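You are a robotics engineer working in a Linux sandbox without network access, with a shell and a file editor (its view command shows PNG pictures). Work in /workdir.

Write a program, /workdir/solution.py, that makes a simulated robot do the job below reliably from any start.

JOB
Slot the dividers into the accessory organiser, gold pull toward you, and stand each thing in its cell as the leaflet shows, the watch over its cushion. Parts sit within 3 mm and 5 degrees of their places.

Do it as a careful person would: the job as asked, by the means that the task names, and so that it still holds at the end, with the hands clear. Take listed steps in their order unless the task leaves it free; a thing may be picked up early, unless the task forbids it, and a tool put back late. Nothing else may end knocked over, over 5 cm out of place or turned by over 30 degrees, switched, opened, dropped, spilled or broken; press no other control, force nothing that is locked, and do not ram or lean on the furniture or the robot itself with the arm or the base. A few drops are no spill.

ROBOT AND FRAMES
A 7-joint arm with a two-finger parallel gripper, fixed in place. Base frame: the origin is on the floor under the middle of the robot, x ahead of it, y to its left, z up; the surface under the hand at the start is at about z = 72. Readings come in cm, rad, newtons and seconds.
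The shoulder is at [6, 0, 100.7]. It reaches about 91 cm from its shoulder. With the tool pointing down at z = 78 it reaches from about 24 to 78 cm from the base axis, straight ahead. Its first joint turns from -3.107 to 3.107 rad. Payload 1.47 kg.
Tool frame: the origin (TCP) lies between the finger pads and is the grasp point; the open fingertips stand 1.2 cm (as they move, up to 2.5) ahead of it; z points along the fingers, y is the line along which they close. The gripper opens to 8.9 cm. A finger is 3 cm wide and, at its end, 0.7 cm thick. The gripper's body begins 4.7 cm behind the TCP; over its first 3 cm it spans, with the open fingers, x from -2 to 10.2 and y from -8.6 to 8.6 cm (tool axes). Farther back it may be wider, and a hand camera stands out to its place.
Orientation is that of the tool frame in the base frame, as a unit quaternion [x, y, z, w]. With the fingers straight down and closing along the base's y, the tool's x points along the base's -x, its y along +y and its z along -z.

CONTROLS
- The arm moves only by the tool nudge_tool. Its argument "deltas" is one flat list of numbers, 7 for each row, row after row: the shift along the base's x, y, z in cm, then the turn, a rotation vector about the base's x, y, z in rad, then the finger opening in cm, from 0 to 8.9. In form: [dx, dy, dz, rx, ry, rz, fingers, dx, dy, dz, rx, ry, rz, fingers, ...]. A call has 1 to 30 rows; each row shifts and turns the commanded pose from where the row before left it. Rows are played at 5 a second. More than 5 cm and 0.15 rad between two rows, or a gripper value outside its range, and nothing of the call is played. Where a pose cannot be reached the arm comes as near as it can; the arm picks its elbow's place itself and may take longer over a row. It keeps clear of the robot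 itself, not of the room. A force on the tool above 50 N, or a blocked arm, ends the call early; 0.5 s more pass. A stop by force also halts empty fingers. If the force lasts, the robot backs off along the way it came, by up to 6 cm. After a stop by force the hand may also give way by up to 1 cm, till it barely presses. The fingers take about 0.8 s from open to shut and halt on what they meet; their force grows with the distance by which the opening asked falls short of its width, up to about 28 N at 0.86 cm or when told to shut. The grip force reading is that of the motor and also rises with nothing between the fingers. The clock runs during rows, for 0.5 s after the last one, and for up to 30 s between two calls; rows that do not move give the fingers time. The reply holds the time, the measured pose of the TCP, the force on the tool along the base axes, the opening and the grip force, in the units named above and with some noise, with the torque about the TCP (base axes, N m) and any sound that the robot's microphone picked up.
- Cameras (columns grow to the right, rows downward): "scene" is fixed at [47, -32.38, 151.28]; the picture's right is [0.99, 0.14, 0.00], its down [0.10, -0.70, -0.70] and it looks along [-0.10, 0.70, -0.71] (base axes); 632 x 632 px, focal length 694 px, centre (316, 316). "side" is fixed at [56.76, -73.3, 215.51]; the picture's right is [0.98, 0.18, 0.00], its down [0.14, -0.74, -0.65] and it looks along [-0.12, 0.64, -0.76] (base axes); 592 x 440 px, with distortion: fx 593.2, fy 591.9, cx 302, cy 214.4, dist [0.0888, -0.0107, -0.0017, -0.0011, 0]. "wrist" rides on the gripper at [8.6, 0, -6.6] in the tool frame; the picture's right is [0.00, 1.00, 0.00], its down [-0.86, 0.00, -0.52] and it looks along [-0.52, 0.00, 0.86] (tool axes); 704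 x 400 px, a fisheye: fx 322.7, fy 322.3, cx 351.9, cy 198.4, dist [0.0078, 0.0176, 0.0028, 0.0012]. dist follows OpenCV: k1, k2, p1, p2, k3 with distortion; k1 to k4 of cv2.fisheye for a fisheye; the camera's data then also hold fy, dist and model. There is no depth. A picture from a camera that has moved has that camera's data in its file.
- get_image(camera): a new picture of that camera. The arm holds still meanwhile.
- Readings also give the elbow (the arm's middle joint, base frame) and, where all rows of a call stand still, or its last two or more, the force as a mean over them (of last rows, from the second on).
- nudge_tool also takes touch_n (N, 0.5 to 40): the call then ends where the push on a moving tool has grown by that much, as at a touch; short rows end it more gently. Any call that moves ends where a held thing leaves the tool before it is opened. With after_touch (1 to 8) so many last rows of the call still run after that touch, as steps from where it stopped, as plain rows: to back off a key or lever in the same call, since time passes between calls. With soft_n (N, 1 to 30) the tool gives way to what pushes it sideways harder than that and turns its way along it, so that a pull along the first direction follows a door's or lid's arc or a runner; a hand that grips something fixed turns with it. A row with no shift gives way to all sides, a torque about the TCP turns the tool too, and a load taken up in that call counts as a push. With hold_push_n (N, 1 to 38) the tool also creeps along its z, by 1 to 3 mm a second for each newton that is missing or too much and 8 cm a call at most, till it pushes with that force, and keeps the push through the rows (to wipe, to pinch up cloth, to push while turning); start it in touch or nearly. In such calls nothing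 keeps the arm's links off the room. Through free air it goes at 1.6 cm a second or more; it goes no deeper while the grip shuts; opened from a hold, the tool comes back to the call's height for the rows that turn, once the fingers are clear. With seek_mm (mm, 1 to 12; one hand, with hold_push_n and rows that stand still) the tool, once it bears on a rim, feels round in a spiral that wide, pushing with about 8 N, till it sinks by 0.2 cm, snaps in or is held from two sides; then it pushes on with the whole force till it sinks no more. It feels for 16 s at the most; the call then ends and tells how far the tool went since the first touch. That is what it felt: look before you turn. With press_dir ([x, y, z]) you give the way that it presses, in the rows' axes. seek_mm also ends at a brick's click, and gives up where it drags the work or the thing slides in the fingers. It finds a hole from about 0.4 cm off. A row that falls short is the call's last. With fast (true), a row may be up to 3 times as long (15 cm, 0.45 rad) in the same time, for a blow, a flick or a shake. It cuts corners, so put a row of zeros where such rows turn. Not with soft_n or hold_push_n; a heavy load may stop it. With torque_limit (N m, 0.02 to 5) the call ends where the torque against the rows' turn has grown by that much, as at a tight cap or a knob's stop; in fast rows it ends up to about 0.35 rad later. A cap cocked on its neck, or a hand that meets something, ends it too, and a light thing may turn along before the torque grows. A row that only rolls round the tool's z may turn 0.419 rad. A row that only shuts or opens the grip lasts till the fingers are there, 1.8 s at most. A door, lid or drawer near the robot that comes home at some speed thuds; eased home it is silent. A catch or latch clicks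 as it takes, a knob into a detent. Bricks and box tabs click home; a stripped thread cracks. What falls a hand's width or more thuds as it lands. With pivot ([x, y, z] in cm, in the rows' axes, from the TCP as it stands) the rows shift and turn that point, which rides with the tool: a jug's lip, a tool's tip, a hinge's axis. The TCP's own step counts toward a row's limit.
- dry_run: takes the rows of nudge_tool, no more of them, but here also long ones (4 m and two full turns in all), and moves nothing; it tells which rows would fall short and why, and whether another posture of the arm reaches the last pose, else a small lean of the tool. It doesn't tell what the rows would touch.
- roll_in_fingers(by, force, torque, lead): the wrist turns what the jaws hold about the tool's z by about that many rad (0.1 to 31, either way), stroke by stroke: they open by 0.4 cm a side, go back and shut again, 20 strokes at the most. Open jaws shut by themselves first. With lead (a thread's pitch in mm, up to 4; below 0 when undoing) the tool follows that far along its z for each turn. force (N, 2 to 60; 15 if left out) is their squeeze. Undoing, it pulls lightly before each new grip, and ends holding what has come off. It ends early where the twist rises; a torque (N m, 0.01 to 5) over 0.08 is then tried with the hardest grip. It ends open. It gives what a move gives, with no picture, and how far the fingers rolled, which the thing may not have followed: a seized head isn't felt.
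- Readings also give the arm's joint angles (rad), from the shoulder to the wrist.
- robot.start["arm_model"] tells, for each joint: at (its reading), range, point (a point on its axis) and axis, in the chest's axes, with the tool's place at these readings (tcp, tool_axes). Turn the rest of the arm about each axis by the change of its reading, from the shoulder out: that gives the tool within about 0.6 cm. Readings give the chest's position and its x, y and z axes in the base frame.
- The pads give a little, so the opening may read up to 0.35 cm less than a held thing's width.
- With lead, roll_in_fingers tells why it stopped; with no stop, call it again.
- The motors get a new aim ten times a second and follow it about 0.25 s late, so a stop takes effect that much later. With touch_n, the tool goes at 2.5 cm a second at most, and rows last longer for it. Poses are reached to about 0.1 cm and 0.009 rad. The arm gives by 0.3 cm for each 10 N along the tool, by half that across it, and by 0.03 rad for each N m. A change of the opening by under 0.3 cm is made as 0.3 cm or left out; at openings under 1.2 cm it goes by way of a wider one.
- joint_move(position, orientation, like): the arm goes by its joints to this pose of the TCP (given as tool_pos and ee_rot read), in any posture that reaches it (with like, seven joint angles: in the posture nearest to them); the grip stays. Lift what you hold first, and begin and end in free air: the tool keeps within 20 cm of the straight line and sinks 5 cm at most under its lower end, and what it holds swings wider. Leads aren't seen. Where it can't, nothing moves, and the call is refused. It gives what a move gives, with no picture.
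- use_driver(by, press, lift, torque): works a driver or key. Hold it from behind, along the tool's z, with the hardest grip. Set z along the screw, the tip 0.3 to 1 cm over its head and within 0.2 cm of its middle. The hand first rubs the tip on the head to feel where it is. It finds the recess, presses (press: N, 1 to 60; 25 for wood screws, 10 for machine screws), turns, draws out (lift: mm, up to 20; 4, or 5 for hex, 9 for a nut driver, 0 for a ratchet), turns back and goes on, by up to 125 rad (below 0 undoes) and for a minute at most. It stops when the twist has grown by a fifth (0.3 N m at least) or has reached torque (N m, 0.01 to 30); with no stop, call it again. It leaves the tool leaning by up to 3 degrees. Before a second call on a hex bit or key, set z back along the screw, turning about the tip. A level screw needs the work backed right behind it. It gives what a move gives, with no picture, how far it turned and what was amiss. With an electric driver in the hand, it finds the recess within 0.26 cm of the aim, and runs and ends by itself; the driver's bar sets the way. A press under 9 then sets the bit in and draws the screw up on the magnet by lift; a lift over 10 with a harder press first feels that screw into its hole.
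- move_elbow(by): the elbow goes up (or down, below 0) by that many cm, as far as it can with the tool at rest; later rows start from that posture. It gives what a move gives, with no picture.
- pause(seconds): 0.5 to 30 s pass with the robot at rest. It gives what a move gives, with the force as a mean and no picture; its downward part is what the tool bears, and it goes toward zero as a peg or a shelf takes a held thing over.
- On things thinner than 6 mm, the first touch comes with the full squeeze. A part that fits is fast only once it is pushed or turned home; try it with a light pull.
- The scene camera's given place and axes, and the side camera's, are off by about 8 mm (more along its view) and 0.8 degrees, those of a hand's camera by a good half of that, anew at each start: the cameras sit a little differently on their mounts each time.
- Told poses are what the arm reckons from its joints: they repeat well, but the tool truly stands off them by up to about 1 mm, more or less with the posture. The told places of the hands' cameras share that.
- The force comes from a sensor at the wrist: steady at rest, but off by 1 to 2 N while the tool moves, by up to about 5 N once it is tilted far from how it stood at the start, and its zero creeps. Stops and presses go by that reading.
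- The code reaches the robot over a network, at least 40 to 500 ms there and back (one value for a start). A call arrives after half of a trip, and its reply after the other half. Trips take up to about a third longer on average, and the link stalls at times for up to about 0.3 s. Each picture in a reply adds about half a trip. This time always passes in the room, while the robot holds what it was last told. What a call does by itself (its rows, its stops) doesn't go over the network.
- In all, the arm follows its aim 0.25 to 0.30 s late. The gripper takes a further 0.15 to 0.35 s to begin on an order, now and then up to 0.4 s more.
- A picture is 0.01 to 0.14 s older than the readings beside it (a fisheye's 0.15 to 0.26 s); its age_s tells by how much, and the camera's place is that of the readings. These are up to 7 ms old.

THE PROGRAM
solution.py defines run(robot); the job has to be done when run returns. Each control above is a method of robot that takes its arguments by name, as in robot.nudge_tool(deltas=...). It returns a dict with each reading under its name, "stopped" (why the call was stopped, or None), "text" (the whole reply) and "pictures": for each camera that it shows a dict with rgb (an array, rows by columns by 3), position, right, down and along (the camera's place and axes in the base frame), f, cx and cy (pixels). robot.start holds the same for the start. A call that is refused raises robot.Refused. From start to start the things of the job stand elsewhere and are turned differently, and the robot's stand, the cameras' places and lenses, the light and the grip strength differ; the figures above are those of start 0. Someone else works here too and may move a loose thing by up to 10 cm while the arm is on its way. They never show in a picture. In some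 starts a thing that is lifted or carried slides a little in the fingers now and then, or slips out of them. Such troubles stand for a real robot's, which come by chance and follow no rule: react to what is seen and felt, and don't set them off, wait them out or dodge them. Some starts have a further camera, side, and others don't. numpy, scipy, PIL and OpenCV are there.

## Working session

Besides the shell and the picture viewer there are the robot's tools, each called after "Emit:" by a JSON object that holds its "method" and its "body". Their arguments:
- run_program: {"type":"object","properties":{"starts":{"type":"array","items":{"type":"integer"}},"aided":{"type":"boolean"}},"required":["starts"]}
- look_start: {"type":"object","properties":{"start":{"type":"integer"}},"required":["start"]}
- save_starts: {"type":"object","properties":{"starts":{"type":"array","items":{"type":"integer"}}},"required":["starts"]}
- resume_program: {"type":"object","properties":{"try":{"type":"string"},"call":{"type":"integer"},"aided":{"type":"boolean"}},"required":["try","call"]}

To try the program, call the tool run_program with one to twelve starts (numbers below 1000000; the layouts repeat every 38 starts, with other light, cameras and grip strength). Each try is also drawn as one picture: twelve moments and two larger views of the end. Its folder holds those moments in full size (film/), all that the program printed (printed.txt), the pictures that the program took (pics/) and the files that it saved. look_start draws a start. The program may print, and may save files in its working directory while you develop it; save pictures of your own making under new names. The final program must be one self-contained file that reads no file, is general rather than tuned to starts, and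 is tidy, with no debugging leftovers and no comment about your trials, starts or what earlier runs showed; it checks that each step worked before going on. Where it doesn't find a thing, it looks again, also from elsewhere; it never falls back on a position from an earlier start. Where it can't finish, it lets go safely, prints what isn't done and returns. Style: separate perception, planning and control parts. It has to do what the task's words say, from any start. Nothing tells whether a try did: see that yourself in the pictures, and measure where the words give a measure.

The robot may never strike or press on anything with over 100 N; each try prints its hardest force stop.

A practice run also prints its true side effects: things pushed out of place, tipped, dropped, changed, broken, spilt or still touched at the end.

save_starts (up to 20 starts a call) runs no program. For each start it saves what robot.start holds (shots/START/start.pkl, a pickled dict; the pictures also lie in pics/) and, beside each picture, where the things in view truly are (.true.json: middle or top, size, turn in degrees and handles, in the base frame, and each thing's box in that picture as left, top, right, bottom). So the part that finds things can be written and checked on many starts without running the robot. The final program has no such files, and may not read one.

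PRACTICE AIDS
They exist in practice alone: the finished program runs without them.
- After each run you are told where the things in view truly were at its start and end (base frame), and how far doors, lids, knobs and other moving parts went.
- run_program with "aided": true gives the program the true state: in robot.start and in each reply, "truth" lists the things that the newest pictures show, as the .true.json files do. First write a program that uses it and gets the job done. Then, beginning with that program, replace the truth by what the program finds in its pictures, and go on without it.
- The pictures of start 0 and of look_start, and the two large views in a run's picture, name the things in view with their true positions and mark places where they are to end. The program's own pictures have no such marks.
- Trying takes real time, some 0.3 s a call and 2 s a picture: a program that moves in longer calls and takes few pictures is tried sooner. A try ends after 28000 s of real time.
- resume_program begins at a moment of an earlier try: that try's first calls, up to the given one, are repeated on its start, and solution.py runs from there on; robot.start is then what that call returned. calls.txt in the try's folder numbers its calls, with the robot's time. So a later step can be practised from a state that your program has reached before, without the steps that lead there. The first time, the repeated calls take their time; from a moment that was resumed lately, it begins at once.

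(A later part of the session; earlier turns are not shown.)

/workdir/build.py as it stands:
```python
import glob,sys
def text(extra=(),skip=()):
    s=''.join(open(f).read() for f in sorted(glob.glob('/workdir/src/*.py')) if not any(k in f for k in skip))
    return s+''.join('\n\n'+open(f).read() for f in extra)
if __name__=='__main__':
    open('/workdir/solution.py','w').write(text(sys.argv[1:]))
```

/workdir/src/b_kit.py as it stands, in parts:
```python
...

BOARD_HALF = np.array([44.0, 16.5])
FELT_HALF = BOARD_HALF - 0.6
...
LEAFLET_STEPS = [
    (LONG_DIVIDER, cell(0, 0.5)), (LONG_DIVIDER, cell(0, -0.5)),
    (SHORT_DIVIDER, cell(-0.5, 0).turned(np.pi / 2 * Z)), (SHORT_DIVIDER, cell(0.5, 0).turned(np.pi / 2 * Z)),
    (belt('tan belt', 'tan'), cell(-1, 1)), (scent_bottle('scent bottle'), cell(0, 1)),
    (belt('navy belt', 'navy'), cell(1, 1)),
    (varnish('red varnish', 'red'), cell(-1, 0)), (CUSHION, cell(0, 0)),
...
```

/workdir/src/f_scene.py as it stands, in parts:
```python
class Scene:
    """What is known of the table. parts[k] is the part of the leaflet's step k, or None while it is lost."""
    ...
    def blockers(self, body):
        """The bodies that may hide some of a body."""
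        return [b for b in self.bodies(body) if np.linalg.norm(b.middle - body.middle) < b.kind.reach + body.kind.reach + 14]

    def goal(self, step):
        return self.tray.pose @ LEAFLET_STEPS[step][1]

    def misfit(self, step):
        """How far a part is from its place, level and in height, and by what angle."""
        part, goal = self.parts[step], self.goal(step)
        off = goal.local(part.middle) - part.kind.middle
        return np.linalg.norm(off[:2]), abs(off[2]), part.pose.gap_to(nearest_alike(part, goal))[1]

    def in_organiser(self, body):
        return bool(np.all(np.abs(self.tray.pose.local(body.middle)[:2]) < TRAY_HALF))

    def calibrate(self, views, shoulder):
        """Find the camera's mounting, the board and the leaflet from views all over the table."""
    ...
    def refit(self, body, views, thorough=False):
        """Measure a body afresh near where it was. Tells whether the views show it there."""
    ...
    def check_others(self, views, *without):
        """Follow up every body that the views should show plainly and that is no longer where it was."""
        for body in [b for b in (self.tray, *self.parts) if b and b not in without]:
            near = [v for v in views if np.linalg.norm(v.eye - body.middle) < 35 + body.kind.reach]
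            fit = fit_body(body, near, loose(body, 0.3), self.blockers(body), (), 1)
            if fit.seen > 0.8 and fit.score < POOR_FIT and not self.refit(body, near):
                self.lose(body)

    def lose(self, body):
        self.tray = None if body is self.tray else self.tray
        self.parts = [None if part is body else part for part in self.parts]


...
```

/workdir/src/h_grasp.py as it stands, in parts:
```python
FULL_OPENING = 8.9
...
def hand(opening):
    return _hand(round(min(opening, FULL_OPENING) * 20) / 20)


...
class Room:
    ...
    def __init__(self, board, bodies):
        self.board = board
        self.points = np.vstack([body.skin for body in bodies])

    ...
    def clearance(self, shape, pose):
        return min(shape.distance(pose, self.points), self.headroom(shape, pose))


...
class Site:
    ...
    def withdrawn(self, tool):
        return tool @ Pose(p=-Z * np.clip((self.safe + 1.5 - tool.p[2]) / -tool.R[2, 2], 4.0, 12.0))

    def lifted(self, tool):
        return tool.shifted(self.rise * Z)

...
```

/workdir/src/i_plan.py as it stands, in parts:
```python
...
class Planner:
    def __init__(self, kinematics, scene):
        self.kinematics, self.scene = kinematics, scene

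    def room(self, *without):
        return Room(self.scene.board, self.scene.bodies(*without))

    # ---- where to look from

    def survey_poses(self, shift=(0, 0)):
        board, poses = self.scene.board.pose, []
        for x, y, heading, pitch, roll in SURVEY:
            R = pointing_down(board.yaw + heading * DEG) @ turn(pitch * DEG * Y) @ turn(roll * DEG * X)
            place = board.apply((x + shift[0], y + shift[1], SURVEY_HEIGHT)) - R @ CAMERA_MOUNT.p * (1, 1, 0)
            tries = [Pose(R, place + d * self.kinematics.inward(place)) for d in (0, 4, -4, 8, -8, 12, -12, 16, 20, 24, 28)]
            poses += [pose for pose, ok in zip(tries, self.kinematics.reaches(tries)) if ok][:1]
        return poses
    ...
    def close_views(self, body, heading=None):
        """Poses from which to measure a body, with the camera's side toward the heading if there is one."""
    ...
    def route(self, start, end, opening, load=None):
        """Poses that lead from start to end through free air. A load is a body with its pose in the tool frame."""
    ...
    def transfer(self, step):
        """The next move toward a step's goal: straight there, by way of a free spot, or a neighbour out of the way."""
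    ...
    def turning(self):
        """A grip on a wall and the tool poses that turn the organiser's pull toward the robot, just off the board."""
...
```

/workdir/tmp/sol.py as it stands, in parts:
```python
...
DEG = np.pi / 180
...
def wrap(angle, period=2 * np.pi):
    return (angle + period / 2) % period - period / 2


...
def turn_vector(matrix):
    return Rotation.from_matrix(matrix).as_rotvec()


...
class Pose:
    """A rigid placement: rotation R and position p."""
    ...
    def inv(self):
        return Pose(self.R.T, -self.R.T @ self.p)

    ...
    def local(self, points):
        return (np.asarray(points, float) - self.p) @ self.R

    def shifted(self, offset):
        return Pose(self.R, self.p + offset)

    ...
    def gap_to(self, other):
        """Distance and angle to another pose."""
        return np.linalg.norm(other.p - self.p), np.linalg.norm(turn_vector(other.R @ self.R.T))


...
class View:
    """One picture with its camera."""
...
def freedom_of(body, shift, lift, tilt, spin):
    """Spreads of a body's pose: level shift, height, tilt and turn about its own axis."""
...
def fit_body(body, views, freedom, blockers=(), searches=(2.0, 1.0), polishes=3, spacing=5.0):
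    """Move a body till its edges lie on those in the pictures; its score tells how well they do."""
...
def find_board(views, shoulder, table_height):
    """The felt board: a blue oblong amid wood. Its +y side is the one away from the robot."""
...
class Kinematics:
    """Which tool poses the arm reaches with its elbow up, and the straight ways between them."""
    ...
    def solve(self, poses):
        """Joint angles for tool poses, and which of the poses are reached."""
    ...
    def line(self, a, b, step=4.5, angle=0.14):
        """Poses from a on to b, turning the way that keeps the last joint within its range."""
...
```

```bash
cd /workdir && ls runs/006_start2/pics | head -80 | tr '\n' ' '; ls tmp | tr '\n' ' '; cat sheet.py; cat runs/010_start1/calls.txt | head -8
```

```text
000_scene.json 000_scene.png 000_side.json 000_side.png 000_wrist.json 000_wrist.png 005_wrist.json 005_wrist.png 009_wrist.json 009_wrist.png 012_wrist.json 012_wrist.png 016_wrist.json 016_wrist.png 020_wrist.json 020_wrist.png 023_wrist.json 023_wrist.png 027_wrist.json 027_wrist.png 030_wrist.json 030_wrist.png 037_wrist.json 037_wrist.png 042_wrist.json 042_wrist.png 046_wrist.json 046_wrist.png 050_wrist.json 050_wrist.png 053_wrist.json 053_wrist.png 058_wrist.json 058_wrist.png 064_wrist.json 064_wrist.png 070_wrist.json 070_wrist.png 076_wrist.json 076_wrist.png 082_wrist.json 082_wrist.png 088_wrist.json 088_wrist.png 095_wrist.json 095_wrist.png 100_wrist.json 100_wrist.png 106_wrist.json 106_wrist.png 112_wrist.json 112_wrist.png 118_wrist.json 118_wrist.png 124_wrist.json 124_wrist.png 129_wrist.json 129_wrist.png 135_wrist.json 135_wrist.png 141_wrist.json 141_wrist.png 146_wrist.json 146_wrist.png B.pkl M.pkl a.png above.png b.png col.pkl m0.png m12.png m18.png m6.png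 p1a.txt p1b.txt pal.txt sol.py import pickle,sys,numpy as np,cv2
def sheet(ims,name,cols=2,scale=1.0,labels=None):
    out=[]
    for k,im in enumerate(ims):
        im=cv2.resize(im,None,fx=scale,fy=scale,interpolation=cv2.INTER_CUBIC) if scale!=1 else im.copy()
        if labels: cv2.putText(im,str(labels[k]),(5,18),0,0.55,(0,255,255),1,cv2.LINE_AA)
        out.append(im)
    while len(out)%cols: out.append(out[0]*0)
    cv2.imwrite(name,np.vstack([np.hstack(out[k:k+cols]) for k in range(0,len(out),cols)]))
if __name__=='__main__':
    S=pickle.load(open(sys.argv[1],'rb')); idx=eval(sys.argv[2])
    sheet([np.ascontiguousarray(list(S[i][1]['pictures'].values())[0]['rgb'][:,:,::-1]) for i in idx],sys.argv[5] if len(sys.argv)>5 else 'tmp/a.png',int(sys.argv[3]),float(sys.argv[4]),[f'{i} {S[i][0]}' for i in idx])
1 3.5 s nudge_tool
2 3.7 s get_image
3 6.9 s nudge_tool
4 7.1 s get_image
5 11.2 s nudge_tool
6 11.4 s get_image
7 15.6 s nudge_tool
8 15.8 s get_image
```

```bash
cd /workdir && python3 sheet.py runs/006_start2/shots.pkl "range(2,14)" 3 0.75 tmp/a.png
```

```text
(no output)
```

View /workdir/tmp/a.png

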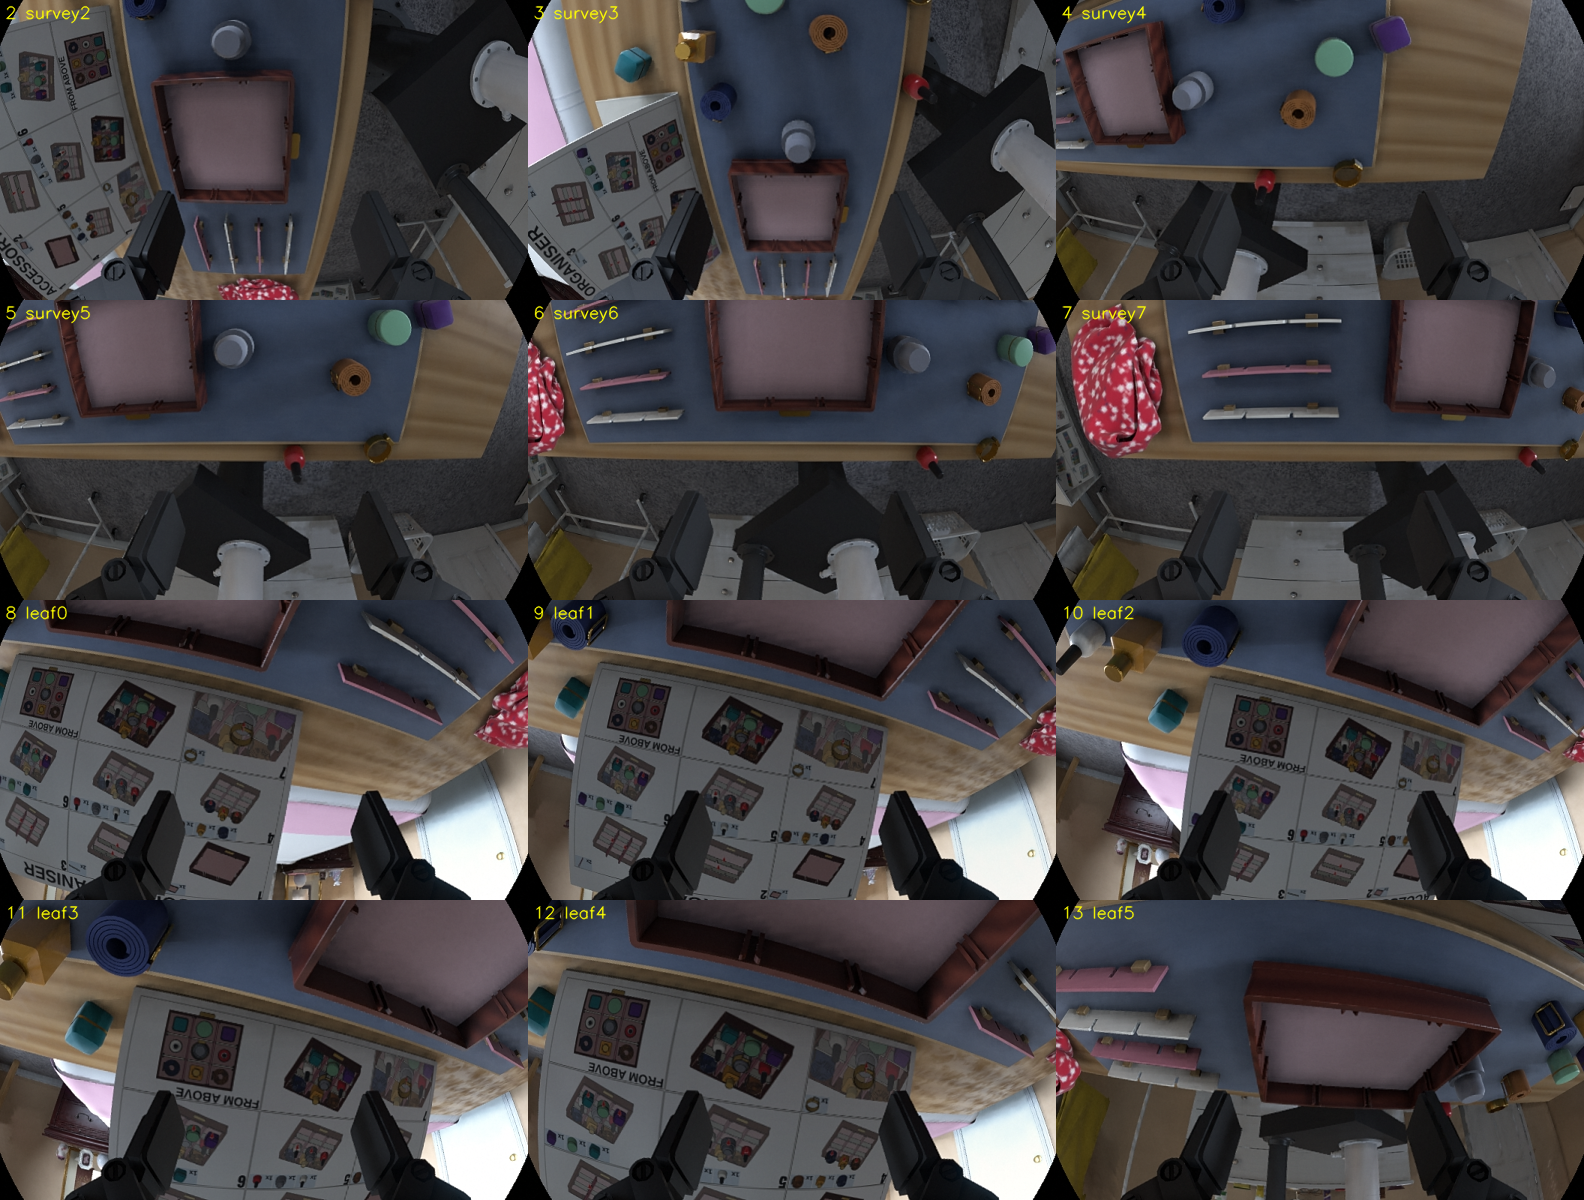

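```bash
cd /workdir && cat > src/j_arm.py <<'E'


# ======================================================================================
# Control
# ======================================================================================

class Trouble(Exception):
    """A step did not go as planned."""


class Arm:
    """The robot's controls in terms of tool poses."""

    def __init__(self, robot, kinematics):
        self.robot, self.kinematics = robot, kinematics
        self.reading, self.asked = robot.start, FULL_OPENING

    @property
    def pose(self):
        return Pose(Rotation.from_quat(self.reading['ee_rot']).as_matrix(), self.reading['tool_pos'])

    @property
    def opening(self):
        return self.reading['width']

    @property
    def wrench(self):
        return np.r_[self.reading['contact_force'], self.reading['moment']]

    def follow(self, poses, rest=0, **options):
        """Go through the poses and rest for some rows. Tells whether nothing stopped the arm."""
        rows = [[*(b.p - a.p), *turn_vector(b.R @ a.R.T), self.asked] for a, b in itertools.pairwise([self.pose, *poses])]
        rows += [[0] * 6 + [self.asked]] * rest
        for k in range(0, len(rows), 30):
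            self.reading = self.robot.nudge_tool(deltas=np.ravel(rows[k:k + 30]).tolist(), **options)
            if self.reading['stopped']:
                return False
        return True

    def go(self, goal, step=2.0, rest=0):
        return self.follow(self.kinematics.line(self.pose, goal, step), rest)

    def feel(self, goal, step, push):
        """Go straight to a pose unless something is touched. Tells whether nothing was."""
        return self.follow(self.kinematics.line(self.pose, goal, step), touch_n=push)

    def settle(self, goal, tolerance=0.05):
        """Work off what is left of the way to a pose. Tells whether the tool is about there."""
        for _ in range(3):
            distance, angle = self.pose.gap_to(goal)
            if distance < tolerance and angle < tolerance / 12 or distance > 1.5:
                break
            self.go(goal, 1.0, 1)
        distance, angle = self.pose.gap_to(goal)
        return distance < 0.2 and angle < 0.03

    def grip(self, opening):
        opening = float(np.clip(opening, 0, FULL_OPENING))
        if opening != self.asked:
            self.asked = opening
            self.follow([], 1)

    def tidy_posture(self):
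        """Bring the elbow back up if it has wandered, since the plans count on that posture."""
        joints, reached = self.kinematics.solve([self.pose])
        if reached[0] and np.abs(joints[0] - self.reading['joint angles'])[[2, 6]].max() > 0.3:
            try:
                self.reading = self.robot.joint_move(position=self.reading['tool_pos'], orientation=self.reading['ee_rot'],
                                                     like=joints[0].tolist())
            except self.robot.Refused:
                return
            self.follow([], 2)

    def picture(self):
        return self.robot.get_image(camera='wrist')['pictures']['wrist']
E
cat > src/k_job.py <<'E'


class Job:
    def __init__(self, robot):
        self.start = robot.start
        self.kinematics, self.scene = Kinematics(robot.start), Scene()
        self.planner, self.arm = Planner(self.kinematics, self.scene), Arm(robot, self.kinematics)
        self.load = None  # the held body and its pose in the tool frame

    # ---- moving and looking

    def travel(self, goal, opening=None):
        """Go to a pose through free air."""
        arm = self.arm
        if opening is not None:
            arm.asked = opening
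        for _ in range(2):
            if not arm.follow(self.planner.route(arm.pose, goal, max(arm.asked, arm.opening), self.load), 2):
                raise Trouble(f'stopped on the way: {arm.reading["stopped"]}')
            distance, angle = arm.pose.gap_to(goal)
            if distance < 0.6 and angle < 0.06:
                return True
            self.tidy_posture()
        return False

    def tidy_posture(self):
        if not self.load and self.planner.roomy(self.arm.pose):
            self.arm.tidy_posture()

    def view(self):
        return View(self.arm.picture(), self.arm.opening, self.scene.mount_error, self.scene.balance)

    def look(self, poses):
        views = []
        for pose in poses:
            self.travel(pose, FULL_OPENING)
            self.tidy_posture()
            views.append(self.view())
        return views

    def survey(self):
        scene, shoulder = self.scene, self.kinematics.shoulder
        fixed = [View(picture) for camera, picture in self.start['pictures'].items() if camera != 'wrist']
        scene.board = find_board(fixed, shoulder, TABLE_HEIGHT)
        views = self.look(self.planner.survey_poses())
        if not scene.calibrate(views, shoulder):
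            raise Trouble('the board and the leaflet are not found')
        scene.search(views)

    def search(self, attempt=0):
        shift = ((0, 0), (5, 5), (-4, -5))[attempt % 3]
        views = self.look(self.planner.survey_poses(shift))
        self.scene.check_others(views)
        self.scene.search(views)

    def measure_tray(self):
        for attempt in range(3):
            if self.scene.tray is None:
                self.search(attempt)
            if tray := self.scene.tray:
                views = self.look(self.planner.close_views(tray))
                if self.scene.refit(tray, views):
                    return views
                self.scene.lose(tray)
        raise Trouble('the organiser is not found')

    def measure(self, step):
        """Find a step's part and measure it from close by."""
        scene = self.scene
        for attempt in range(3):
            if scene.parts[step] is None:
                self.search(attempt)
            if part := scene.parts[step]:
                inside = scene.in_organiser(part)
                views = self.look(self.planner.close_views(scene.tray if inside and part.kind.symmetry == 2 else part))
                if inside:
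                    scene.refit(scene.tray, views)
                if scene.refit(part, views, True):
                    scene.check_others(views, part)
                    return part
                scene.lose(part)
        raise Trouble('not found')

    # ---- handling

    def take(self, body, site, contact):
        """Grip a body and check that it is between the fingers."""
        arm, tool, width = self.arm, contact.tool, contact.grasp.width
        above = site.withdrawn(tool)
        if not self.travel(above, FULL_OPENING):
            raise Trouble('out of reach')
        if not self.scene.still_there(body, self.view()):
            raise Trouble('it has moved')
        arm.grip(contact.opening)
        near = tool @ Pose(p=-4 * Z)
        if not (arm.feel(near, 0.5, 5) and arm.settle(near) and arm.feel(tool, 0.3, 4) and arm.settle(tool)):
            arm.go(above)
            raise Trouble('the fingers met something')
        arm.grip(width - 1)
        if abs(arm.opening - width + 0.15) > 0.4:
            self.let_go(contact.opening, above)
            raise Trouble('the grip is wrong')
        self.load = body, contact.grasp.tool.inv()

    def let_go(self, opening, above):
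        self.load = None
        self.arm.grip(opening)
        self.arm.go(self.arm.pose @ Pose(p=-3 * Z), 0.5)
        self.arm.go(above)

    def lower(self, rest):
        """Lower the load till it touches. Gives how far above its resting pose the tool then is."""
        arm = self.arm
        if arm.pose.p[2] < rest.p[2] + 1.2 or arm.feel(rest.shifted(Z), 0.3, 4):
            arm.settle(rest.shifted((arm.pose.p[2] - rest.p[2]) * Z))
            arm.feel(rest.shifted(-0.6 * Z), 0.1, 3)
        return arm.pose.p[2] - rest.p[2]

    def slot_in(self, rest):
        arm = self.arm
        arm.go(rest.shifted(4.6 * Z), 1.0, 1)
        for offset in ((0, 0), (0.12, 0), (-0.12, 0), (0, 0.15), (0, -0.15)):
            aim = rest @ Pose(p=(*offset, 0))
            arm.go(aim.shifted(4.6 * Z), 1.0, 1)
            arm.settle(aim.shifted(4.6 * Z), 0.03)
            self.view()
            arm.follow([], 3)
            arm.feel(aim.shifted(-0.4 * Z), 0.1, 3)
            arm.follow([], 3)
            if arm.pose.p[2] - rest.p[2] < 0.3:
                return
            self.view()
        raise Trouble('it does not go in')

    def carry_out(self, move):
        arm, body = self.arm, move.body
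        self.take(body, move.source, move.take)
        self.view()
        if not (arm.go(move.take.tool.shifted(2 * Z), 0.4) and arm.go(move.source.lifted(move.take.tool))):
            raise Trouble('lost on lifting')
        self.travel(move.target.lifted(move.put.tool))
        self.view()
        if body.kind.symmetry == 2:
            self.slot_in(move.put.tool)
        else:
            arm.go(move.put.tool.shifted(4.6 * Z), 1.0)
            arm.settle(move.put.tool.shifted(4.6 * Z))
            self.lower(move.put.tool)
        body.pose = move.target.pose
        self.let_go(move.put.opening, move.target.withdrawn(move.put.tool))

    # ---- the leaflet's steps

    def turn_organiser(self):
        scene, arm = self.scene, self.arm
        for _ in range(3):
            self.measure_tray()
            if abs(wrap(scene.tray.pose.yaw - scene.board.pose.yaw)) < 3 * DEG:
                return
            site, contact, lift, tools = self.planner.turning()
            self.take(scene.tray, site, contact)
            arm.go(contact.tool.shifted(lift * Z), 0.3)
            arm.follow(tools, 1)
            self.lower(tools[-1].shifted(-lift * Z))
            scene.tray.pose = tools[-1].shifted(-lift * Z) @ self.load[1]
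            self.let_go(contact.opening, site.withdrawn(arm.pose))

    def do_step(self, step):
        for _ in range(5):
            self.measure(step)
            if self.scene.in_place(step):
                return
            move = self.planner.transfer(step)
            self.carry_out(move)

    def run(self):
        self.survey()
        self.turn_organiser()
        for step in range(len(LEAFLET_STEPS)):
            self.do_step(step)


def run(robot):
    Job(robot).run()
E
python3 - <<'E'
p='/workdir/src/f_scene.py';s=open(p).read()
s=s.replace('''    def in_organiser(self, body):''','''    def in_place(self, step):
        level, height, angle = self.misfit(step)
        return level < 0.2 and height < 0.3 and angle < 3.5 * DEG

    def still_there(self, body, view):
        fit = fit_body(body, [view], freedom_of(body, 0.3, 0, 0, 0.02), self.blockers(body), (1.5,), 2)
        return fit.seen < 0.3 or (fit.score > 0.3 and np.linalg.norm(fit.middle - body.middle) < 0.5)

    def in_organiser(self, body):''')
open(p,'w').write(s)
p='/workdir/src/b_kit.py';s=open(p).read()
s=s.replace("BOARD_HALF = np.array([44.0, 16.5])","TABLE_HEIGHT = 72.0\nBOARD_HALF = np.array([44.0, 16.5])")
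open(p,'w').write(s)
p='/workdir/src/h_grasp.py';s=open(p).read()
s=s.replace("self.points = np.vstack([body.skin for body in bodies])","self.points = np.vstack([np.empty((0, 3))] + [body.skin for body in bodies])")
open(p,'w').write(s)
p='/workdir/src/i_plan.py';s=open(p).read()
s=s.replace('''    # ---- where to look from
''','''    def roomy(self, pose):
        """Whether the hand may sway by a few cm at a pose."""
        room, spread = self.room(), hand(FULL_OPENING)
        return all(room.clearance(spread, pose.shifted(3 * way)) > 1 for way in (X, -X, Y, -Y, -Z))

    # ---- where to look from
''')
open(p,'w').write(s)
E
cat > dbg.py <<'E'
import pickle, sys, time, traceback
class Spy:
    def __init__(s, robot):
        s.r=robot; s.start=robot.start; s.Refused=robot.Refused; s.log=[]; s.n=0; s.job=None; s.truth={}; s.t=0
    def where(s):
        f=sys._getframe(2); out=[]
        while f and f.f_code.co_name not in ('run','<module>'):
            out.append(f.f_code.co_name); f=f.f_back
        return '/'.join(n for n in out[::-1] if n not in ('follow','picture','<listcomp>'))
    def state(s):
        j=s.job; S=j.scene; P=lambda b: b and (b.pose.R,b.pose.p,b.score)
        return dict(mount=S.mount_error,balance=S.balance,board=P(S.board),leaflet=P(S.leaflet),tray=P(S.tray),parts=[P(b) for b in S.parts],holders=[P(b) for b in S.holders],
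                    load=j.load and (S.parts.index(j.load[0]) if j.load[0] in S.parts else -1,j.load[1].R,j.load[1].p))
    def __getattr__(s,name):
        def call(**kw):
            r=getattr(s.r,name)(**kw); s.n+=1; w=s.where(); e=dict(n=s.n,name=name,where=w,kw=kw,r={k:v for k,v in r.items() if k!='pictures'})
            if name=='get_image':
                e['cam']={k:v for k,v in r['pictures'][kw['camera']].items() if k!='rgb'}; e['state']=s.state(); e['width']=s.job.arm.opening
            elif 'tool_pos' in r:
                s.t=r['time']
                f=lambda v,n=2:' '.join(f'{x:.{n}f}' for x in v)
                s.out(f"{s.n} {r['time']:.0f}s {w} rows {len(kw.get('deltas',[]))//7} p {f(r['tool_pos'])} F {f(r['contact_force'],1)} M {f(r['moment'])} w {r['width']:.2f} g {r['finger_force']:.0f} {r['stopped'] or ''}")
            s.log.append(e); return r
        return call
    def out(s,t): s.lines=getattr(s,'lines',[]) if 'lines' in s.__dict__ else []; s.lines.append(t)
    def save(s):
        pickle.dump(dict(log=s.log,start=s.start,state=s.state()),open('log.pkl','wb')); open('log.txt','w').write('\n'.join(s.lines)+'\n')
def trace(spy,cls,name,show):
    old=getattr(cls,name)
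    def new(self,*a,**k):
        t0=time.process_time(); r=old(self,*a,**k)
        try: t=show(self,r,*a,**k)
        except Exception as e: t=f'trace error {e!r}'
        if t: spy.out(f'    # {name} {t} ({time.process_time()-t0:.1f}s)')
        return r
    new.__name__=name; setattr(cls,name,new)
def run(robot):
    spy=Spy(robot); spy.lines=[]; job=spy.job=Job(spy); S=job.scene
    r2=lambda v:np.round(np.asarray(v,float),2).tolist()
    trace(spy,Scene,'refit',lambda s,r,b,*a,**k:f'{b.kind.name} {r} score {b.score:.2f} mid {r2(b.middle)} yaw {b.pose.yaw/DEG:.1f} tilt {b.pose.tilt/DEG:.1f}')
    trace(spy,Scene,'in_place',lambda s,r,k,*a:f'{k} {r} off {r2(s.goal(k).local(s.parts[k].middle)-s.parts[k].kind.middle)} angle {s.misfit(k)[2]/DEG:.1f}')
    trace(spy,Scene,'search',lambda s,r,*a,**k:' '.join(f'{b.score:.2f}' if b else 'LOST' for b in [s.tray]+s.parts))
    trace(spy,Scene,'lose',lambda s,r,b:b.kind.name)
    trace(spy,Scene,'calibrate',lambda s,r,*a:f'{r} {np.round(s.mount_error,3)} board {s.board.score:.2f} {r2(s.board.pose.p)}')
    trace(spy,Planner,'transfer',lambda s,m,*a,**k:m and f'{m.body.kind.name} final {m.final} cost {m.cost:.1f} grasp {r2(m.take.grasp.tool.p)} '+' '.join(f'[lee {c.leeway:.2f} open {c.opening:.2f} lean {np.arccos(-c.tool.R[2,2]*0.999999)/DEG:.0f} p {r2(c.tool.p)}]' for c in (m.take,m.put)))
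    old=Trouble.__init__
    def init(self,*a): old(self,*a); spy.out(f'    # TROUBLE {a}'); print(f'call {spy.n} t {spy.t:.0f}: {a[0]}')
    Trouble.__init__=init
    try: job.run()
    except Exception: print(traceback.format_exc()[-900:])
    finally: spy.save(); print('calls',spy.n,'time',round(spy.t),'cpu',round(time.process_time()))
E
python3 build.py dbg.py && python3 -c "import solution"
```

```text
(no output)
```

Emit:
{"method": "run_program", "body": {"starts": [0,3], "aided": true}}

```text
start 0: the program ran to its end; ended at 266 s after 135 calls; force stops 0; side effects: ao long0 is still touched; picture: runs/011_start0/film.png
truly, at the start (base frame, cm): accessory organiser middle [35.7, 53.8, 75.0], turned 44.0 degrees; long divider middle [5.3, 59.0, 74.4], turned -45.0 degrees; short divider middle [9.9, 63.6, 74.4], turned -45.0 degrees; long divider middle [14.5, 68.2, 74.4], turned -45.0 degrees; short divider middle [19.1, 72.8, 74.4], turned -45.0 degrees; coiled tan belt middle [48.7, 22.6, 74.9], turned -124.0 degrees; amber scent bottle middle [43.0, 36.0, 76.5], turned 10.0 degrees; coiled navy belt middle [62.6, 22.2, 74.9], turned -40.0 degrees; red nail varnish middle [39.2, 16.5, 76.5], turned 7.0 degrees; watch cushion middle [52.0, 7.6, 75.9], turned 62.0 degrees; white nail varnish middle [64.5, 33.2, 76.5], turned 161.0 degrees; purple ring case middle [64.4, 13.1, 74.7], turned -159.0 degrees; green balm pot middle [32.7, 20.6, 74.9], turned 86.0 degrees; teal ring case middle [63.4, 41.8, 74.7], turned 5.0 degrees; gold bangle watch middle [45.2, 11.2, 73.8], turned -54.0 degrees; blue felt board middle [32.2, 46.3, 73.0], turned -45.0 degrees
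truly, at the end (base frame, cm): accessory organiser middle [30.8, 48.0, 75.0], turned -45.0 degrees; long divider middle [33.5, 50.8, 78.5], turned 135.0 degrees; short divider middle [9.8, 63.6, 74.4], turned -45.0 degrees; long divider middle [14.4, 68.2, 74.4], turned -45.0 degrees; short divider middle [19.0, 72.8, 74.4], turned -45.0 degrees; coiled tan belt middle [48.7, 22.6, 74.9], turned -124.0 degrees; amber scent bottle middle [43.0, 36.0, 76.5], turned 10.0 degrees; coiled navy belt middle [62.6, 22.2, 74.9], turned -40.0 degrees; red nail varnish middle [39.2, 16.5, 76.5], turned 7.0 degrees; watch cushion middle [52.0, 7.6, 75.9], turned 62.0 degrees; white nail varnish middle [64.5, 33.2, 76.5], turned 161.0 degrees; purple ring case middle [64.4, 13.1, 74.7], turned -159.0 degrees; green balm pot middle [32.6, 20.6, 74.9], turned 86.0 degrees; teal ring case middle [63.4, 41.8, 74.7], turned 5.0 degrees; gold bangle watch middle [45.2, 11.2, 73.8], turned -54.0 degrees; blue felt board middle [32.1, 46.3, 73.0], turned -45.0 degrees
call 135 t 266: it does not go in
Traceback (most recent call last):
  File "solution.py", line 1801, in run
    try: job.run()
         ~~~~~~~^^
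  File "solution.py", line 1746, in run
    self.do_step(step)
    ~~~~~~~~~~~~^^^^^^
  File "solution.py", line 1740, in do_step
    self.carry_out(move)
    ~~~~~~~~~~~~~~^^^^^^
  File "solution.py", line 1710, in carry_out
    self.slot_in(move.put.tool)
    ~~~~~~~~~~~~^^^^^^^^^^^^^^^
  File "solution.py", line 1699, in slot_in
    raise Trouble('it does not go in')
<run_path>.Trouble: it does not go in

calls 135 time 266 cpu 29

start 3: the program ran to its end; ended at 102 s after 50 calls; force stops 0; side effects: none; picture: runs/011_start3/film.png
truly, at the start (base frame, cm): accessory organiser middle [26.8, 44.4, 75.0], turned -132.0 degrees; long divider middle [-1.8, 59.0, 74.4], turned -45.0 degrees; short divider middle [2.8, 63.6, 74.4], turned -45.0 degrees; long divider middle [7.4, 68.2, 74.4], turned -45.0 degrees; short divider middle [12.0, 72.8, 74.4], turned -45.0 degrees; coiled tan belt middle [40.4, 8.4, 74.9], turned -145.0 degrees; amber scent bottle middle [60.2, 29.1, 76.5], turned -2.0 degrees; coiled navy belt middle [52.6, 40.9, 74.9], turned 38.0 degrees; red nail varnish middle [59.9, 47.5, 75.6], turned 121.0 degrees; watch cushion middle [38.2, 28.2, 75.9], turned 174.0 degrees; white nail varnish middle [49.4, -0.1, 75.6], turned 175.0 degrees; purple ring case middle [56.0, 10.3, 74.3], turned -60.0 degrees; green balm pot middle [51.5, 25.8, 75.2], turned -60.0 degrees; teal ring case middle [57.6, 21.3, 75.2], turned -51.0 degrees; gold bangle watch middle [37.7, 16.8, 73.8], turned -45.0 degrees; blue felt board middle [25.1, 46.3, 73.0], turned -45.0 degrees
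truly, at the end (base frame, cm): accessory organiser middle [26.8, 44.4, 75.0], turned -132.0 degrees; long divider middle [-1.8, 59.0, 74.4], turned -45.0 degrees; short divider middle [2.8, 63.6, 74.4], turned -45.0 degrees; long divider middle [7.4, 68.2, 74.4], turned -45.0 degrees; short divider middle [12.0, 72.8, 74.4], turned -45.0 degrees; coiled tan belt middle [40.4, 8.4, 74.9], turned -145.0 degrees; amber scent bottle middle [60.2, 29.1, 76.5], turned -2.0 degrees; coiled navy belt middle [52.6, 40.9, 74.9], turned 38.0 degrees; red nail varnish middle [59.9, 47.5, 75.6], turned 121.0 degrees; watch cushion middle [38.2, 28.2, 75.9], turned 174.0 degrees; white nail varnish middle [49.4, -0.1, 75.6], turned 175.0 degrees; purple ring case middle [56.0, 10.3, 74.3], turned -60.0 degrees; green balm pot middle [51.5, 25.8, 75.2], turned -60.0 degrees; teal ring case middle [57.6, 21.3, 75.2], turned -51.0 degrees; gold bangle watch middle [37.7, 16.8, 73.8], turned -45.0 degrees; blue felt board middle [25.1, 46.3, 73.0], turned -45.0 degrees
call 50 t 102: the fingers met something
Traceback (most recent call last):
  File "solution.py", line 1801, in run
    try: job.run()
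         ~~~~~~~^^
  File "solution.py", line 1744, in run
    self.turn_organiser()
    ~~~~~~~~~~~~~~~~~~~^^
  File "solution.py", line 1727, in turn_organiser
    self.take(scene.tray, site, contact)
    ~~~~~~~~~^^^^^^^^^^^^^^^^^^^^^^^^^^^
  File "solution.py", line 1664, in take
    raise Trouble('the fingers met something')
<run_path>.Trouble: the fingers met something

calls 50 time 102 cpu 23
```

```bash
cd /workdir; sed -n '13,200p' runs/011_start0/log.txt | cut -c1-230; tail -12 runs/011_start3/log.txt | cut -c1-250
```

```text
21 41s survey/look/travel rows 13 p 55.07 15.41 101.91 F 0.3 0.2 0.0 M -0.02 0.04 0.00 w 8.87 g 0 
23 46s survey/look/travel rows 22 p 54.24 7.57 101.95 F 0.4 0.0 -0.3 M 0.02 0.03 0.03 w 8.87 g 0 
24 48s survey/look/tidy_posture/tidy_posture rows 0 p 54.23 7.62 101.95 F 0.6 0.0 0.3 M -0.01 0.09 0.04 w 8.87 g 0 
25 49s survey/look/tidy_posture/tidy_posture rows 2 p 54.24 7.59 101.98 F 0.5 0.0 0.1 M 0.00 0.07 0.04 w 8.87 g 0 
27 52s survey/look/travel rows 8 p 57.50 27.78 101.84 F 0.3 0.1 -0.2 M 0.00 0.05 0.01 w 8.87 g 0 
29 55s survey/look/travel rows 7 p 39.99 32.36 101.92 F -0.1 -0.3 -0.1 M 0.05 -0.02 0.00 w 8.87 g 0 
30 56s survey/look/tidy_posture/tidy_posture rows 0 p 40.02 32.36 101.92 F -0.2 -0.3 0.0 M 0.04 -0.03 0.01 w 8.87 g 0 
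31 58s survey/look/tidy_posture/tidy_posture rows 2 p 40.02 32.36 101.92 F 0.0 -0.1 0.0 M 0.02 0.01 0.00 w 8.87 g 0 
    # calibrate True [-0.095 -0.265  0.318  0.    -0.008 -0.002] board 0.90 [32.06, 46.34, 72.81] (3.9s)
    # search 0.78 1.08 1.05 0.99 0.97 1.14 1.03 1.13 0.94 1.05 0.98 1.11 1.05 1.09 0.89 (14.1s)
33 80s turn_organiser/measure_tray/look/travel rows 13 p 31.83 63.72 91.41 F 0.2 0.1 0.1 M -0.01 0.03 0.00 w 8.87 g 0 
35 83s turn_organiser/measure_tray/look/travel rows 7 p 44.64 50.90 91.37 F 0.3 0.1 0.3 M -0.01 0.04 0.00 w 8.87 g 0 
37 85s turn_organiser/measure_tray/look/travel rows 6 p 30.83 49.99 91.75 F 0.7 0.4 0.1 M -0.05 0.10 0.01 w 8.87 g 0 
38 87s turn_organiser/measure_tray/look/tidy_posture/tidy_posture rows 0 p 30.80 50.05 91.79 F 0.5 0.1 0.0 M 0.00 0.08 0.01 w 8.87 g 0 
39 88s turn_organiser/measure_tray/look/tidy_posture/tidy_posture rows 2 p 30.81 50.04 91.77 F 0.4 0.1 -0.1 M 0.00 0.06 0.01 w 8.87 g 0 
    # refit organiser True score 0.66 mid [35.16, 54.21, 75.0] yaw 43.9 tilt 0.0 (0.1s)
41 99s turn_organiser/take/travel rows 14 p 27.59 46.89 83.23 F 0.6 0.4 0.3 M -0.06 0.09 0.01 w 8.87 g 0 
43 101s turn_organiser/take/grip rows 1 p 27.59 46.89 83.24 F 0.6 0.2 0.1 M -0.04 0.09 0.00 w 2.81 g 0 
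44 103s turn_organiser/take/feel rows 6 p 27.52 46.86 80.64 F 0.6 0.1 0.4 M -0.02 0.10 0.01 w 2.81 g 0 
45 105s turn_organiser/take/settle/go rows 2 p 27.53 46.86 80.51 F 0.2 0.0 0.0 M 0.01 0.03 0.00 w 2.81 g 0 
46 106s turn_organiser/take/settle/go rows 2 p 27.53 46.83 80.63 F 0.4 0.1 0.1 M 0.00 0.06 0.00 w 2.81 g 0 
47 107s turn_organiser/take/settle/go rows 2 p 27.55 46.88 80.56 F 0.4 0.4 -0.1 M -0.06 0.07 0.00 w 2.81 g 0 
48 111s turn_organiser/take/feel rows 14 p 27.52 46.93 76.71 F -0.3 0.2 1.8 M 0.02 0.09 0.03 w 2.81 g 0 
49 112s turn_organiser/take/settle/go rows 2 p 27.51 46.86 76.68 F -0.3 0.7 3.7 M 0.00 0.00 -0.01 w 2.81 g 0 
50 113s turn_organiser/take/settle/go rows 2 p 27.51 46.86 76.68 F -0.3 0.6 3.7 M 0.01 0.00 0.01 w 2.81 g 0 
51 114s turn_organiser/take/settle/go rows 2 p 27.57 46.94 76.68 F 0.5 -0.1 5.6 M 0.03 0.02 0.02 w 2.81 g 0 
52 116s turn_organiser/take/grip rows 1 p 27.57 46.88 76.69 F 0.4 -1.3 6.2 M 0.11 0.12 0.00 w 0.59 g 27 
53 120s turn_organiser/go rows 14 p 27.46 46.78 80.30 F 0.5 0.1 -4.4 M -0.32 0.40 0.00 w 0.59 g 28 
54 126s turn_organiser rows 22 p 23.93 56.04 80.59 F 0.5 -0.1 -3.8 M 0.32 0.39 0.00 w 0.59 g 28 
55 128s turn_organiser/lower/feel rows 11 p 23.81 55.99 77.63 F 0.5 0.1 -4.1 M 0.29 0.38 0.00 w 0.59 g 28 
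56 130s turn_organiser/lower/settle/go rows 2 p 23.81 55.90 77.59 F 0.5 -0.4 -4.2 M 0.38 0.38 -0.01 w 0.59 g 28 
57 131s turn_organiser/lower/settle/go rows 2 p 23.93 55.96 77.66 F 0.5 -0.1 -4.3 M 0.33 0.38 -0.01 w 0.59 g 27 
58 132s turn_organiser/lower/settle/go rows 2 p 23.80 55.99 77.58 F 0.6 0.2 -4.0 M 0.29 0.40 0.00 w 0.59 g 28 
59 136s turn_organiser/lower/feel rows 16 p 23.82 56.02 76.71 F 0.5 0.0 -2.4 M 0.28 0.15 0.01 w 0.59 g 28 stopped in row 12: the force on the tool changed by as much as was asked; the commanded pose now lies on the row's line, as 
60 137s turn_organiser/let_go/grip rows 1 p 23.84 55.91 76.72 F 0.4 0.2 0.0 M -0.03 0.06 0.00 w 2.81 g 0 
61 139s turn_organiser/let_go/go rows 6 p 23.81 56.02 79.71 F 0.0 -0.1 -0.4 M 0.03 -0.01 0.00 w 2.81 g 0 
62 141s turn_organiser/let_go/go rows 2 p 23.83 55.94 83.30 F 0.4 0.1 -0.3 M -0.02 0.06 0.00 w 2.81 g 0 
63 143s turn_organiser/measure_tray/look/travel rows 5 p 28.07 57.96 91.36 F 0.4 0.0 -0.1 M -0.01 0.06 0.00 w 8.87 g 0 
65 145s turn_organiser/measure_tray/look/travel rows 7 p 40.82 45.15 91.34 F 0.7 0.1 -0.1 M -0.02 0.10 0.01 w 8.87 g 0 
67 148s turn_organiser/measure_tray/look/travel rows 6 p 27.05 44.10 91.69 F 0.6 -0.3 -0.2 M 0.05 0.09 0.02 w 8.87 g 0 
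    # refit organiser True score 0.75 mid [31.24, 48.51, 75.0] yaw -44.9 tilt 0.0 (0.1s)
69 152s do_step/measure/look/travel rows 10 p 1.31 63.46 86.85 F 0.5 -0.1 0.0 M 0.01 0.08 0.00 w 8.87 g 0 
71 154s do_step/measure/look/travel rows 6 p 3.61 48.81 83.97 F 0.6 0.0 0.0 M 0.00 0.09 0.03 w 8.87 g 0 
    # refit long divider True score 1.17 mid [5.2, 59.0, 74.47] yaw -44.9 tilt 0.5 (0.1s)
    # in_place 0 False off [-25.84, -14.05, -0.3] angle 0.5 (0.0s)
    # transfer long divider final True cost 0.0 grasp [0.0, 0.0, 2.85] [lee 1.10 open 2.60 lean 0 p [5.21, 59.01, 75.82]] [lee 1.10 open 2.60 lean 0 p [33.42, 50.71, 76.12]] (0.6s)
73 159s do_step/carry_out/take/travel rows 14 p 5.24 59.03 83.28 F 0.5 -0.1 -0.3 M 0.01 0.07 0.00 w 8.87 g 0 
75 162s do_step/carry_out/take/grip rows 1 p 5.31 59.04 83.28 F 0.5 0.0 0.0 M -0.01 0.08 0.00 w 2.60 g 0 
76 164s do_step/carry_out/take/feel rows 7 p 5.23 59.05 79.80 F 0.6 0.0 -0.4 M -0.01 0.09 0.00 w 2.60 g 0 
77 168s do_step/carry_out/take/feel rows 14 p 5.22 59.07 75.95 F 0.6 0.0 -0.3 M 0.00 0.09 0.00 w 2.60 g 0 
78 169s do_step/carry_out/take/settle/go rows 2 p 5.25 58.96 75.82 F 0.7 -0.1 0.0 M 0.01 0.10 0.00 w 2.60 g 0 
79 170s do_step/carry_out/take/settle/go rows 2 p 5.23 59.06 75.82 F 0.5 0.0 -0.3 M 0.00 0.08 0.00 w 2.60 g 0 
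80 172s do_step/carry_out/take/settle/go rows 2 p 5.12 58.98 75.86 F 0.6 -0.1 -0.3 M 0.02 0.09 -0.01 w 2.60 g 0 
81 173s do_step/carry_out/take/grip rows 1 p 5.25 58.98 75.84 F 2.7 1.0 -0.4 M 0.04 0.00 -0.03 w 0.41 g 26 
83 175s do_step/carry_out/go rows 5 p 5.07 59.04 77.79 F 0.4 0.2 -0.3 M -0.02 0.06 0.00 w 0.41 g 26 
84 177s do_step/carry_out/go rows 4 p 5.30 58.98 84.70 F 0.6 -0.3 -0.7 M 0.04 0.10 0.00 w 0.41 g 25 
85 183s do_step/carry_out/travel rows 25 p 33.31 50.67 84.68 F -0.1 -0.1 -0.3 M 0.00 -0.01 -0.01 w 0.41 g 25 
87 185s do_step/carry_out/slot_in/go rows 5 p 33.48 50.73 80.72 F 0.6 0.0 -0.2 M 0.00 0.08 0.00 w 0.41 g 26 
88 187s do_step/carry_out/slot_in/go rows 2 p 33.36 50.73 80.74 F 0.9 -0.2 -0.5 M 0.03 0.13 0.00 w 0.41 g 26 
89 188s do_step/carry_out/slot_in/settle/go rows 2 p 33.46 50.74 80.73 F 0.5 -0.1 -0.1 M 0.00 0.07 -0.01 w 0.41 g 26 
90 189s do_step/carry_out/slot_in/settle/go rows 2 p 33.38 50.68 80.69 F 0.5 -0.1 -0.1 M 0.02 0.08 0.00 w 0.41 g 26 
91 190s do_step/carry_out/slot_in/settle/go rows 2 p 33.46 50.70 80.66 F 0.6 -0.2 -0.4 M 0.04 0.08 0.00 w 0.41 g 26 
93 192s do_step/carry_out/slot_in rows 3 p 33.46 50.69 80.66 F 0.6 0.0 -0.5 M 0.01 0.09 0.00 w 0.41 g 26 
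94 199s do_step/carry_out/slot_in/feel rows 30 p 33.48 50.71 77.72 F 0.8 0.3 -0.3 M -0.03 0.08 0.01 w 0.41 g 26 
95 202s do_step/carry_out/slot_in/feel rows 20 p 33.52 50.74 77.15 F 0.6 -0.4 0.3 M 0.06 0.12 0.01 w 0.41 g 26 stopped in row 8: the force on the tool changed by as much as was asked; the commanded pose now lies on the row's line,
96 203s do_step/carry_out/slot_in rows 3 p 33.46 50.75 77.16 F 0.8 -0.2 0.1 M 0.03 0.10 0.02 w 0.41 g 26 
98 205s do_step/carry_out/slot_in/go rows 5 p 33.46 50.61 80.77 F 0.5 0.0 -0.3 M 0.00 0.08 -0.01 w 0.41 g 25 
99 207s do_step/carry_out/slot_in/settle/go rows 2 p 33.57 50.65 80.63 F 0.5 -0.3 -0.5 M 0.05 0.08 0.00 w 0.41 g 25 
100 208s do_step/carry_out/slot_in/settle/go rows 2 p 33.46 50.52 80.72 F 0.2 -0.1 -0.3 M 0.02 0.04 -0.01 w 0.41 g 26 
101 209s do_step/carry_out/slot_in/settle/go rows 2 p 33.56 50.67 80.73 F 0.2 -0.3 -0.6 M 0.04 0.03 0.00 w 0.41 g 26 
103 211s do_step/carry_out/slot_in rows 3 p 33.56 50.66 80.73 F 0.3 -0.3 -0.5 M 0.04 0.03 -0.01 w 0.41 g 26 
104 218s do_step/carry_out/slot_in/feel rows 30 p 33.55 50.61 77.73 F 0.2 -0.3 0.0 M 0.04 0.03 0.00 w 0.41 g 26 
105 221s do_step/carry_out/slot_in/feel rows 21 p 33.57 50.66 77.14 F 0.4 -0.6 0.2 M 0.09 0.08 0.02 w 0.41 g 26 stopped in row 9: the force on the tool changed by as much as was asked; the commanded pose now lies on the row's line
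106 222s do_step/carry_out/slot_in rows 3 p 33.57 50.66 77.14 F 0.5 -0.6 0.1 M 0.08 0.10 0.02 w 0.41 g 26 
108 225s do_step/carry_out/slot_in/go rows 5 p 33.29 50.83 80.73 F 0.4 -0.2 -0.2 M 0.03 0.05 0.00 w 0.41 g 26 
109 226s do_step/carry_out/slot_in/settle/go rows 2 p 33.30 50.71 80.70 F 0.6 -0.1 -0.5 M 0.01 0.09 0.00 w 0.41 g 26 
110 227s do_step/carry_out/slot_in/settle/go rows 2 p 33.39 50.84 80.71 F 0.3 -0.1 -0.3 M 0.02 0.04 0.00 w 0.41 g 26 
111 228s do_step/carry_out/slot_in/settle/go rows 2 p 33.34 50.81 80.73 F 0.4 0.0 -0.1 M -0.01 0.06 0.00 w 0.41 g 26 
113 230s do_step/carry_out/slot_in rows 3 p 33.35 50.82 80.74 F 0.5 -0.1 -0.3 M 0.01 0.07 0.00 w 0.41 g 26 
114 233s do_step/carry_out/slot_in/feel rows 30 p 33.40 50.72 80.01 F 0.9 -0.8 0.0 M -0.04 0.07 0.04 w 0.41 g 26 stopped in row 10: the force on the tool changed by as much as was asked; the commanded pose now lies on the row's li
115 235s do_step/carry_out/slot_in rows 3 p 33.41 50.74 80.02 F 0.8 -0.6 -0.2 M -0.04 0.05 0.02 w 0.41 g 26 
117 237s do_step/carry_out/slot_in/go rows 2 p 33.24 50.65 80.78 F 0.2 -0.4 -0.4 M 0.05 0.03 -0.01 w 0.41 g 26 
118 238s do_step/carry_out/slot_in/settle/go rows 2 p 33.28 50.59 80.71 F 0.3 0.0 -0.2 M 0.00 0.03 0.00 w 0.41 g 26 
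119 239s do_step/carry_out/slot_in/settle/go rows 2 p 33.31 50.57 80.72 F 0.3 0.1 -0.6 M -0.02 0.05 0.00 w 0.41 g 26 
120 240s do_step/carry_out/slot_in/settle/go rows 2 p 33.42 50.59 80.71 F 0.5 0.0 -0.2 M 0.00 0.06 0.00 w 0.41 g 26 
122 242s do_step/carry_out/slot_in rows 3 p 33.42 50.59 80.71 F 0.5 0.0 -0.1 M -0.02 0.07 0.00 w 0.41 g 26 
123 249s do_step/carry_out/slot_in/feel rows 30 p 33.41 50.66 77.66 F 1.1 0.4 -0.1 M 0.02 0.09 -0.05 w 0.41 g 26 
124 252s do_step/carry_out/slot_in/feel rows 20 p 33.41 50.65 77.13 F 0.5 0.1 0.5 M 0.04 0.09 -0.02 w 0.41 g 26 stopped in row 9: the force on the tool changed by as much as was asked; the commanded pose now lies on the row's line
125 253s do_step/carry_out/slot_in rows 3 p 33.41 50.66 77.14 F 0.4 0.0 0.3 M 0.02 0.09 0.00 w 0.41 g 26 
127 256s do_step/carry_out/slot_in/go rows 5 p 33.51 50.74 80.71 F 0.5 -0.3 0.1 M 0.05 0.08 0.00 w 0.41 g 26 
128 257s do_step/carry_out/slot_in/settle/go rows 2 p 33.50 50.89 80.76 F 0.7 -0.4 -0.3 M 0.06 0.10 0.00 w 0.41 g 26 
129 258s do_step/carry_out/slot_in/settle/go rows 2 p 33.52 50.79 80.77 F 0.5 0.0 -0.2 M -0.01 0.07 0.00 w 0.41 g 26 
130 259s do_step/carry_out/slot_in/settle/go rows 2 p 33.51 50.80 80.65 F 0.3 -0.2 -0.1 M 0.02 0.05 -0.01 w 0.41 g 26 
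132 261s do_step/carry_out/slot_in rows 3 p 33.51 50.79 80.65 F 0.5 -0.2 0.0 M 0.03 0.06 0.00 w 0.41 g 26 
133 264s do_step/carry_out/slot_in/feel rows 30 p 33.51 50.77 79.97 F 0.2 -0.6 0.3 M 0.02 0.07 -0.05 w 0.41 g 26 stopped in row 10: the force on the tool changed by as much as was asked; the commanded pose now lies on the row's li
134 266s do_step/carry_out/slot_in rows 3 p 33.52 50.77 79.98 F 0.5 -0.8 0.0 M 0.03 0.10 -0.05 w 0.41 g 25 
    # TROUBLE ('it does not go in',)
39 86s turn_organiser/take/travel rows 13 p 34.31 51.97 83.31 F -0.3 -0.3 0.1 M 0.05 -0.04 0.01 w 8.88 g 0 
41 88s turn_organiser/take/grip rows 1 p 34.30 51.96 83.32 F -0.2 -0.3 -0.2 M 0.04 -0.04 0.01 w 2.79 g 0 
42 90s turn_organiser/take/feel rows 6 p 34.45 51.99 80.43 F 0.0 -0.1 -0.1 M 0.02 0.01 0.00 w 2.79 g 0 
43 91s turn_organiser/take/settle/go rows 2 p 34.43 51.97 80.58 F -0.2 -0.1 -0.1 M 0.00 -0.03 -0.01 w 2.79 g 0 
44 92s turn_organiser/take/settle/go rows 2 p 34.36 52.02 80.44 F -0.3 -0.3 0.0 M 0.04 -0.04 0.01 w 2.79 g 0 
45 93s turn_organiser/take/settle/go rows 2 p 34.43 51.97 80.57 F -0.2 0.0 0.1 M 0.00 -0.02 0.01 w 2.79 g 0 
46 97s turn_organiser/take/feel rows 14 p 34.44 52.02 76.69 F 0.1 0.3 2.1 M -0.01 -0.03 0.00 w 2.79 g 0 
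47 98s turn_organiser/take/settle/go rows 2 p 34.40 51.98 76.67 F -0.2 0.3 5.1 M -0.08 -0.03 0.01 w 2.83 g 0 
48 99s turn_organiser/take/settle/go rows 2 p 34.44 52.03 76.69 F -0.7 -0.8 8.5 M -0.09 0.12 0.02 w 2.83 g 1 
49 100s turn_organiser/take/settle/go rows 2 p 34.46 52.04 76.69 F -1.2 -1.9 11.7 M -0.19 0.13 0.18 w 2.88 g 1 
50 102s turn_organiser/take/go rows 4 p 34.21 51.76 82.52 F -0.3 -0.1 0.1 M 0.02 -0.03 0.01 w 2.79 g 0 
    # TROUBLE ('the fingers met something',)
```

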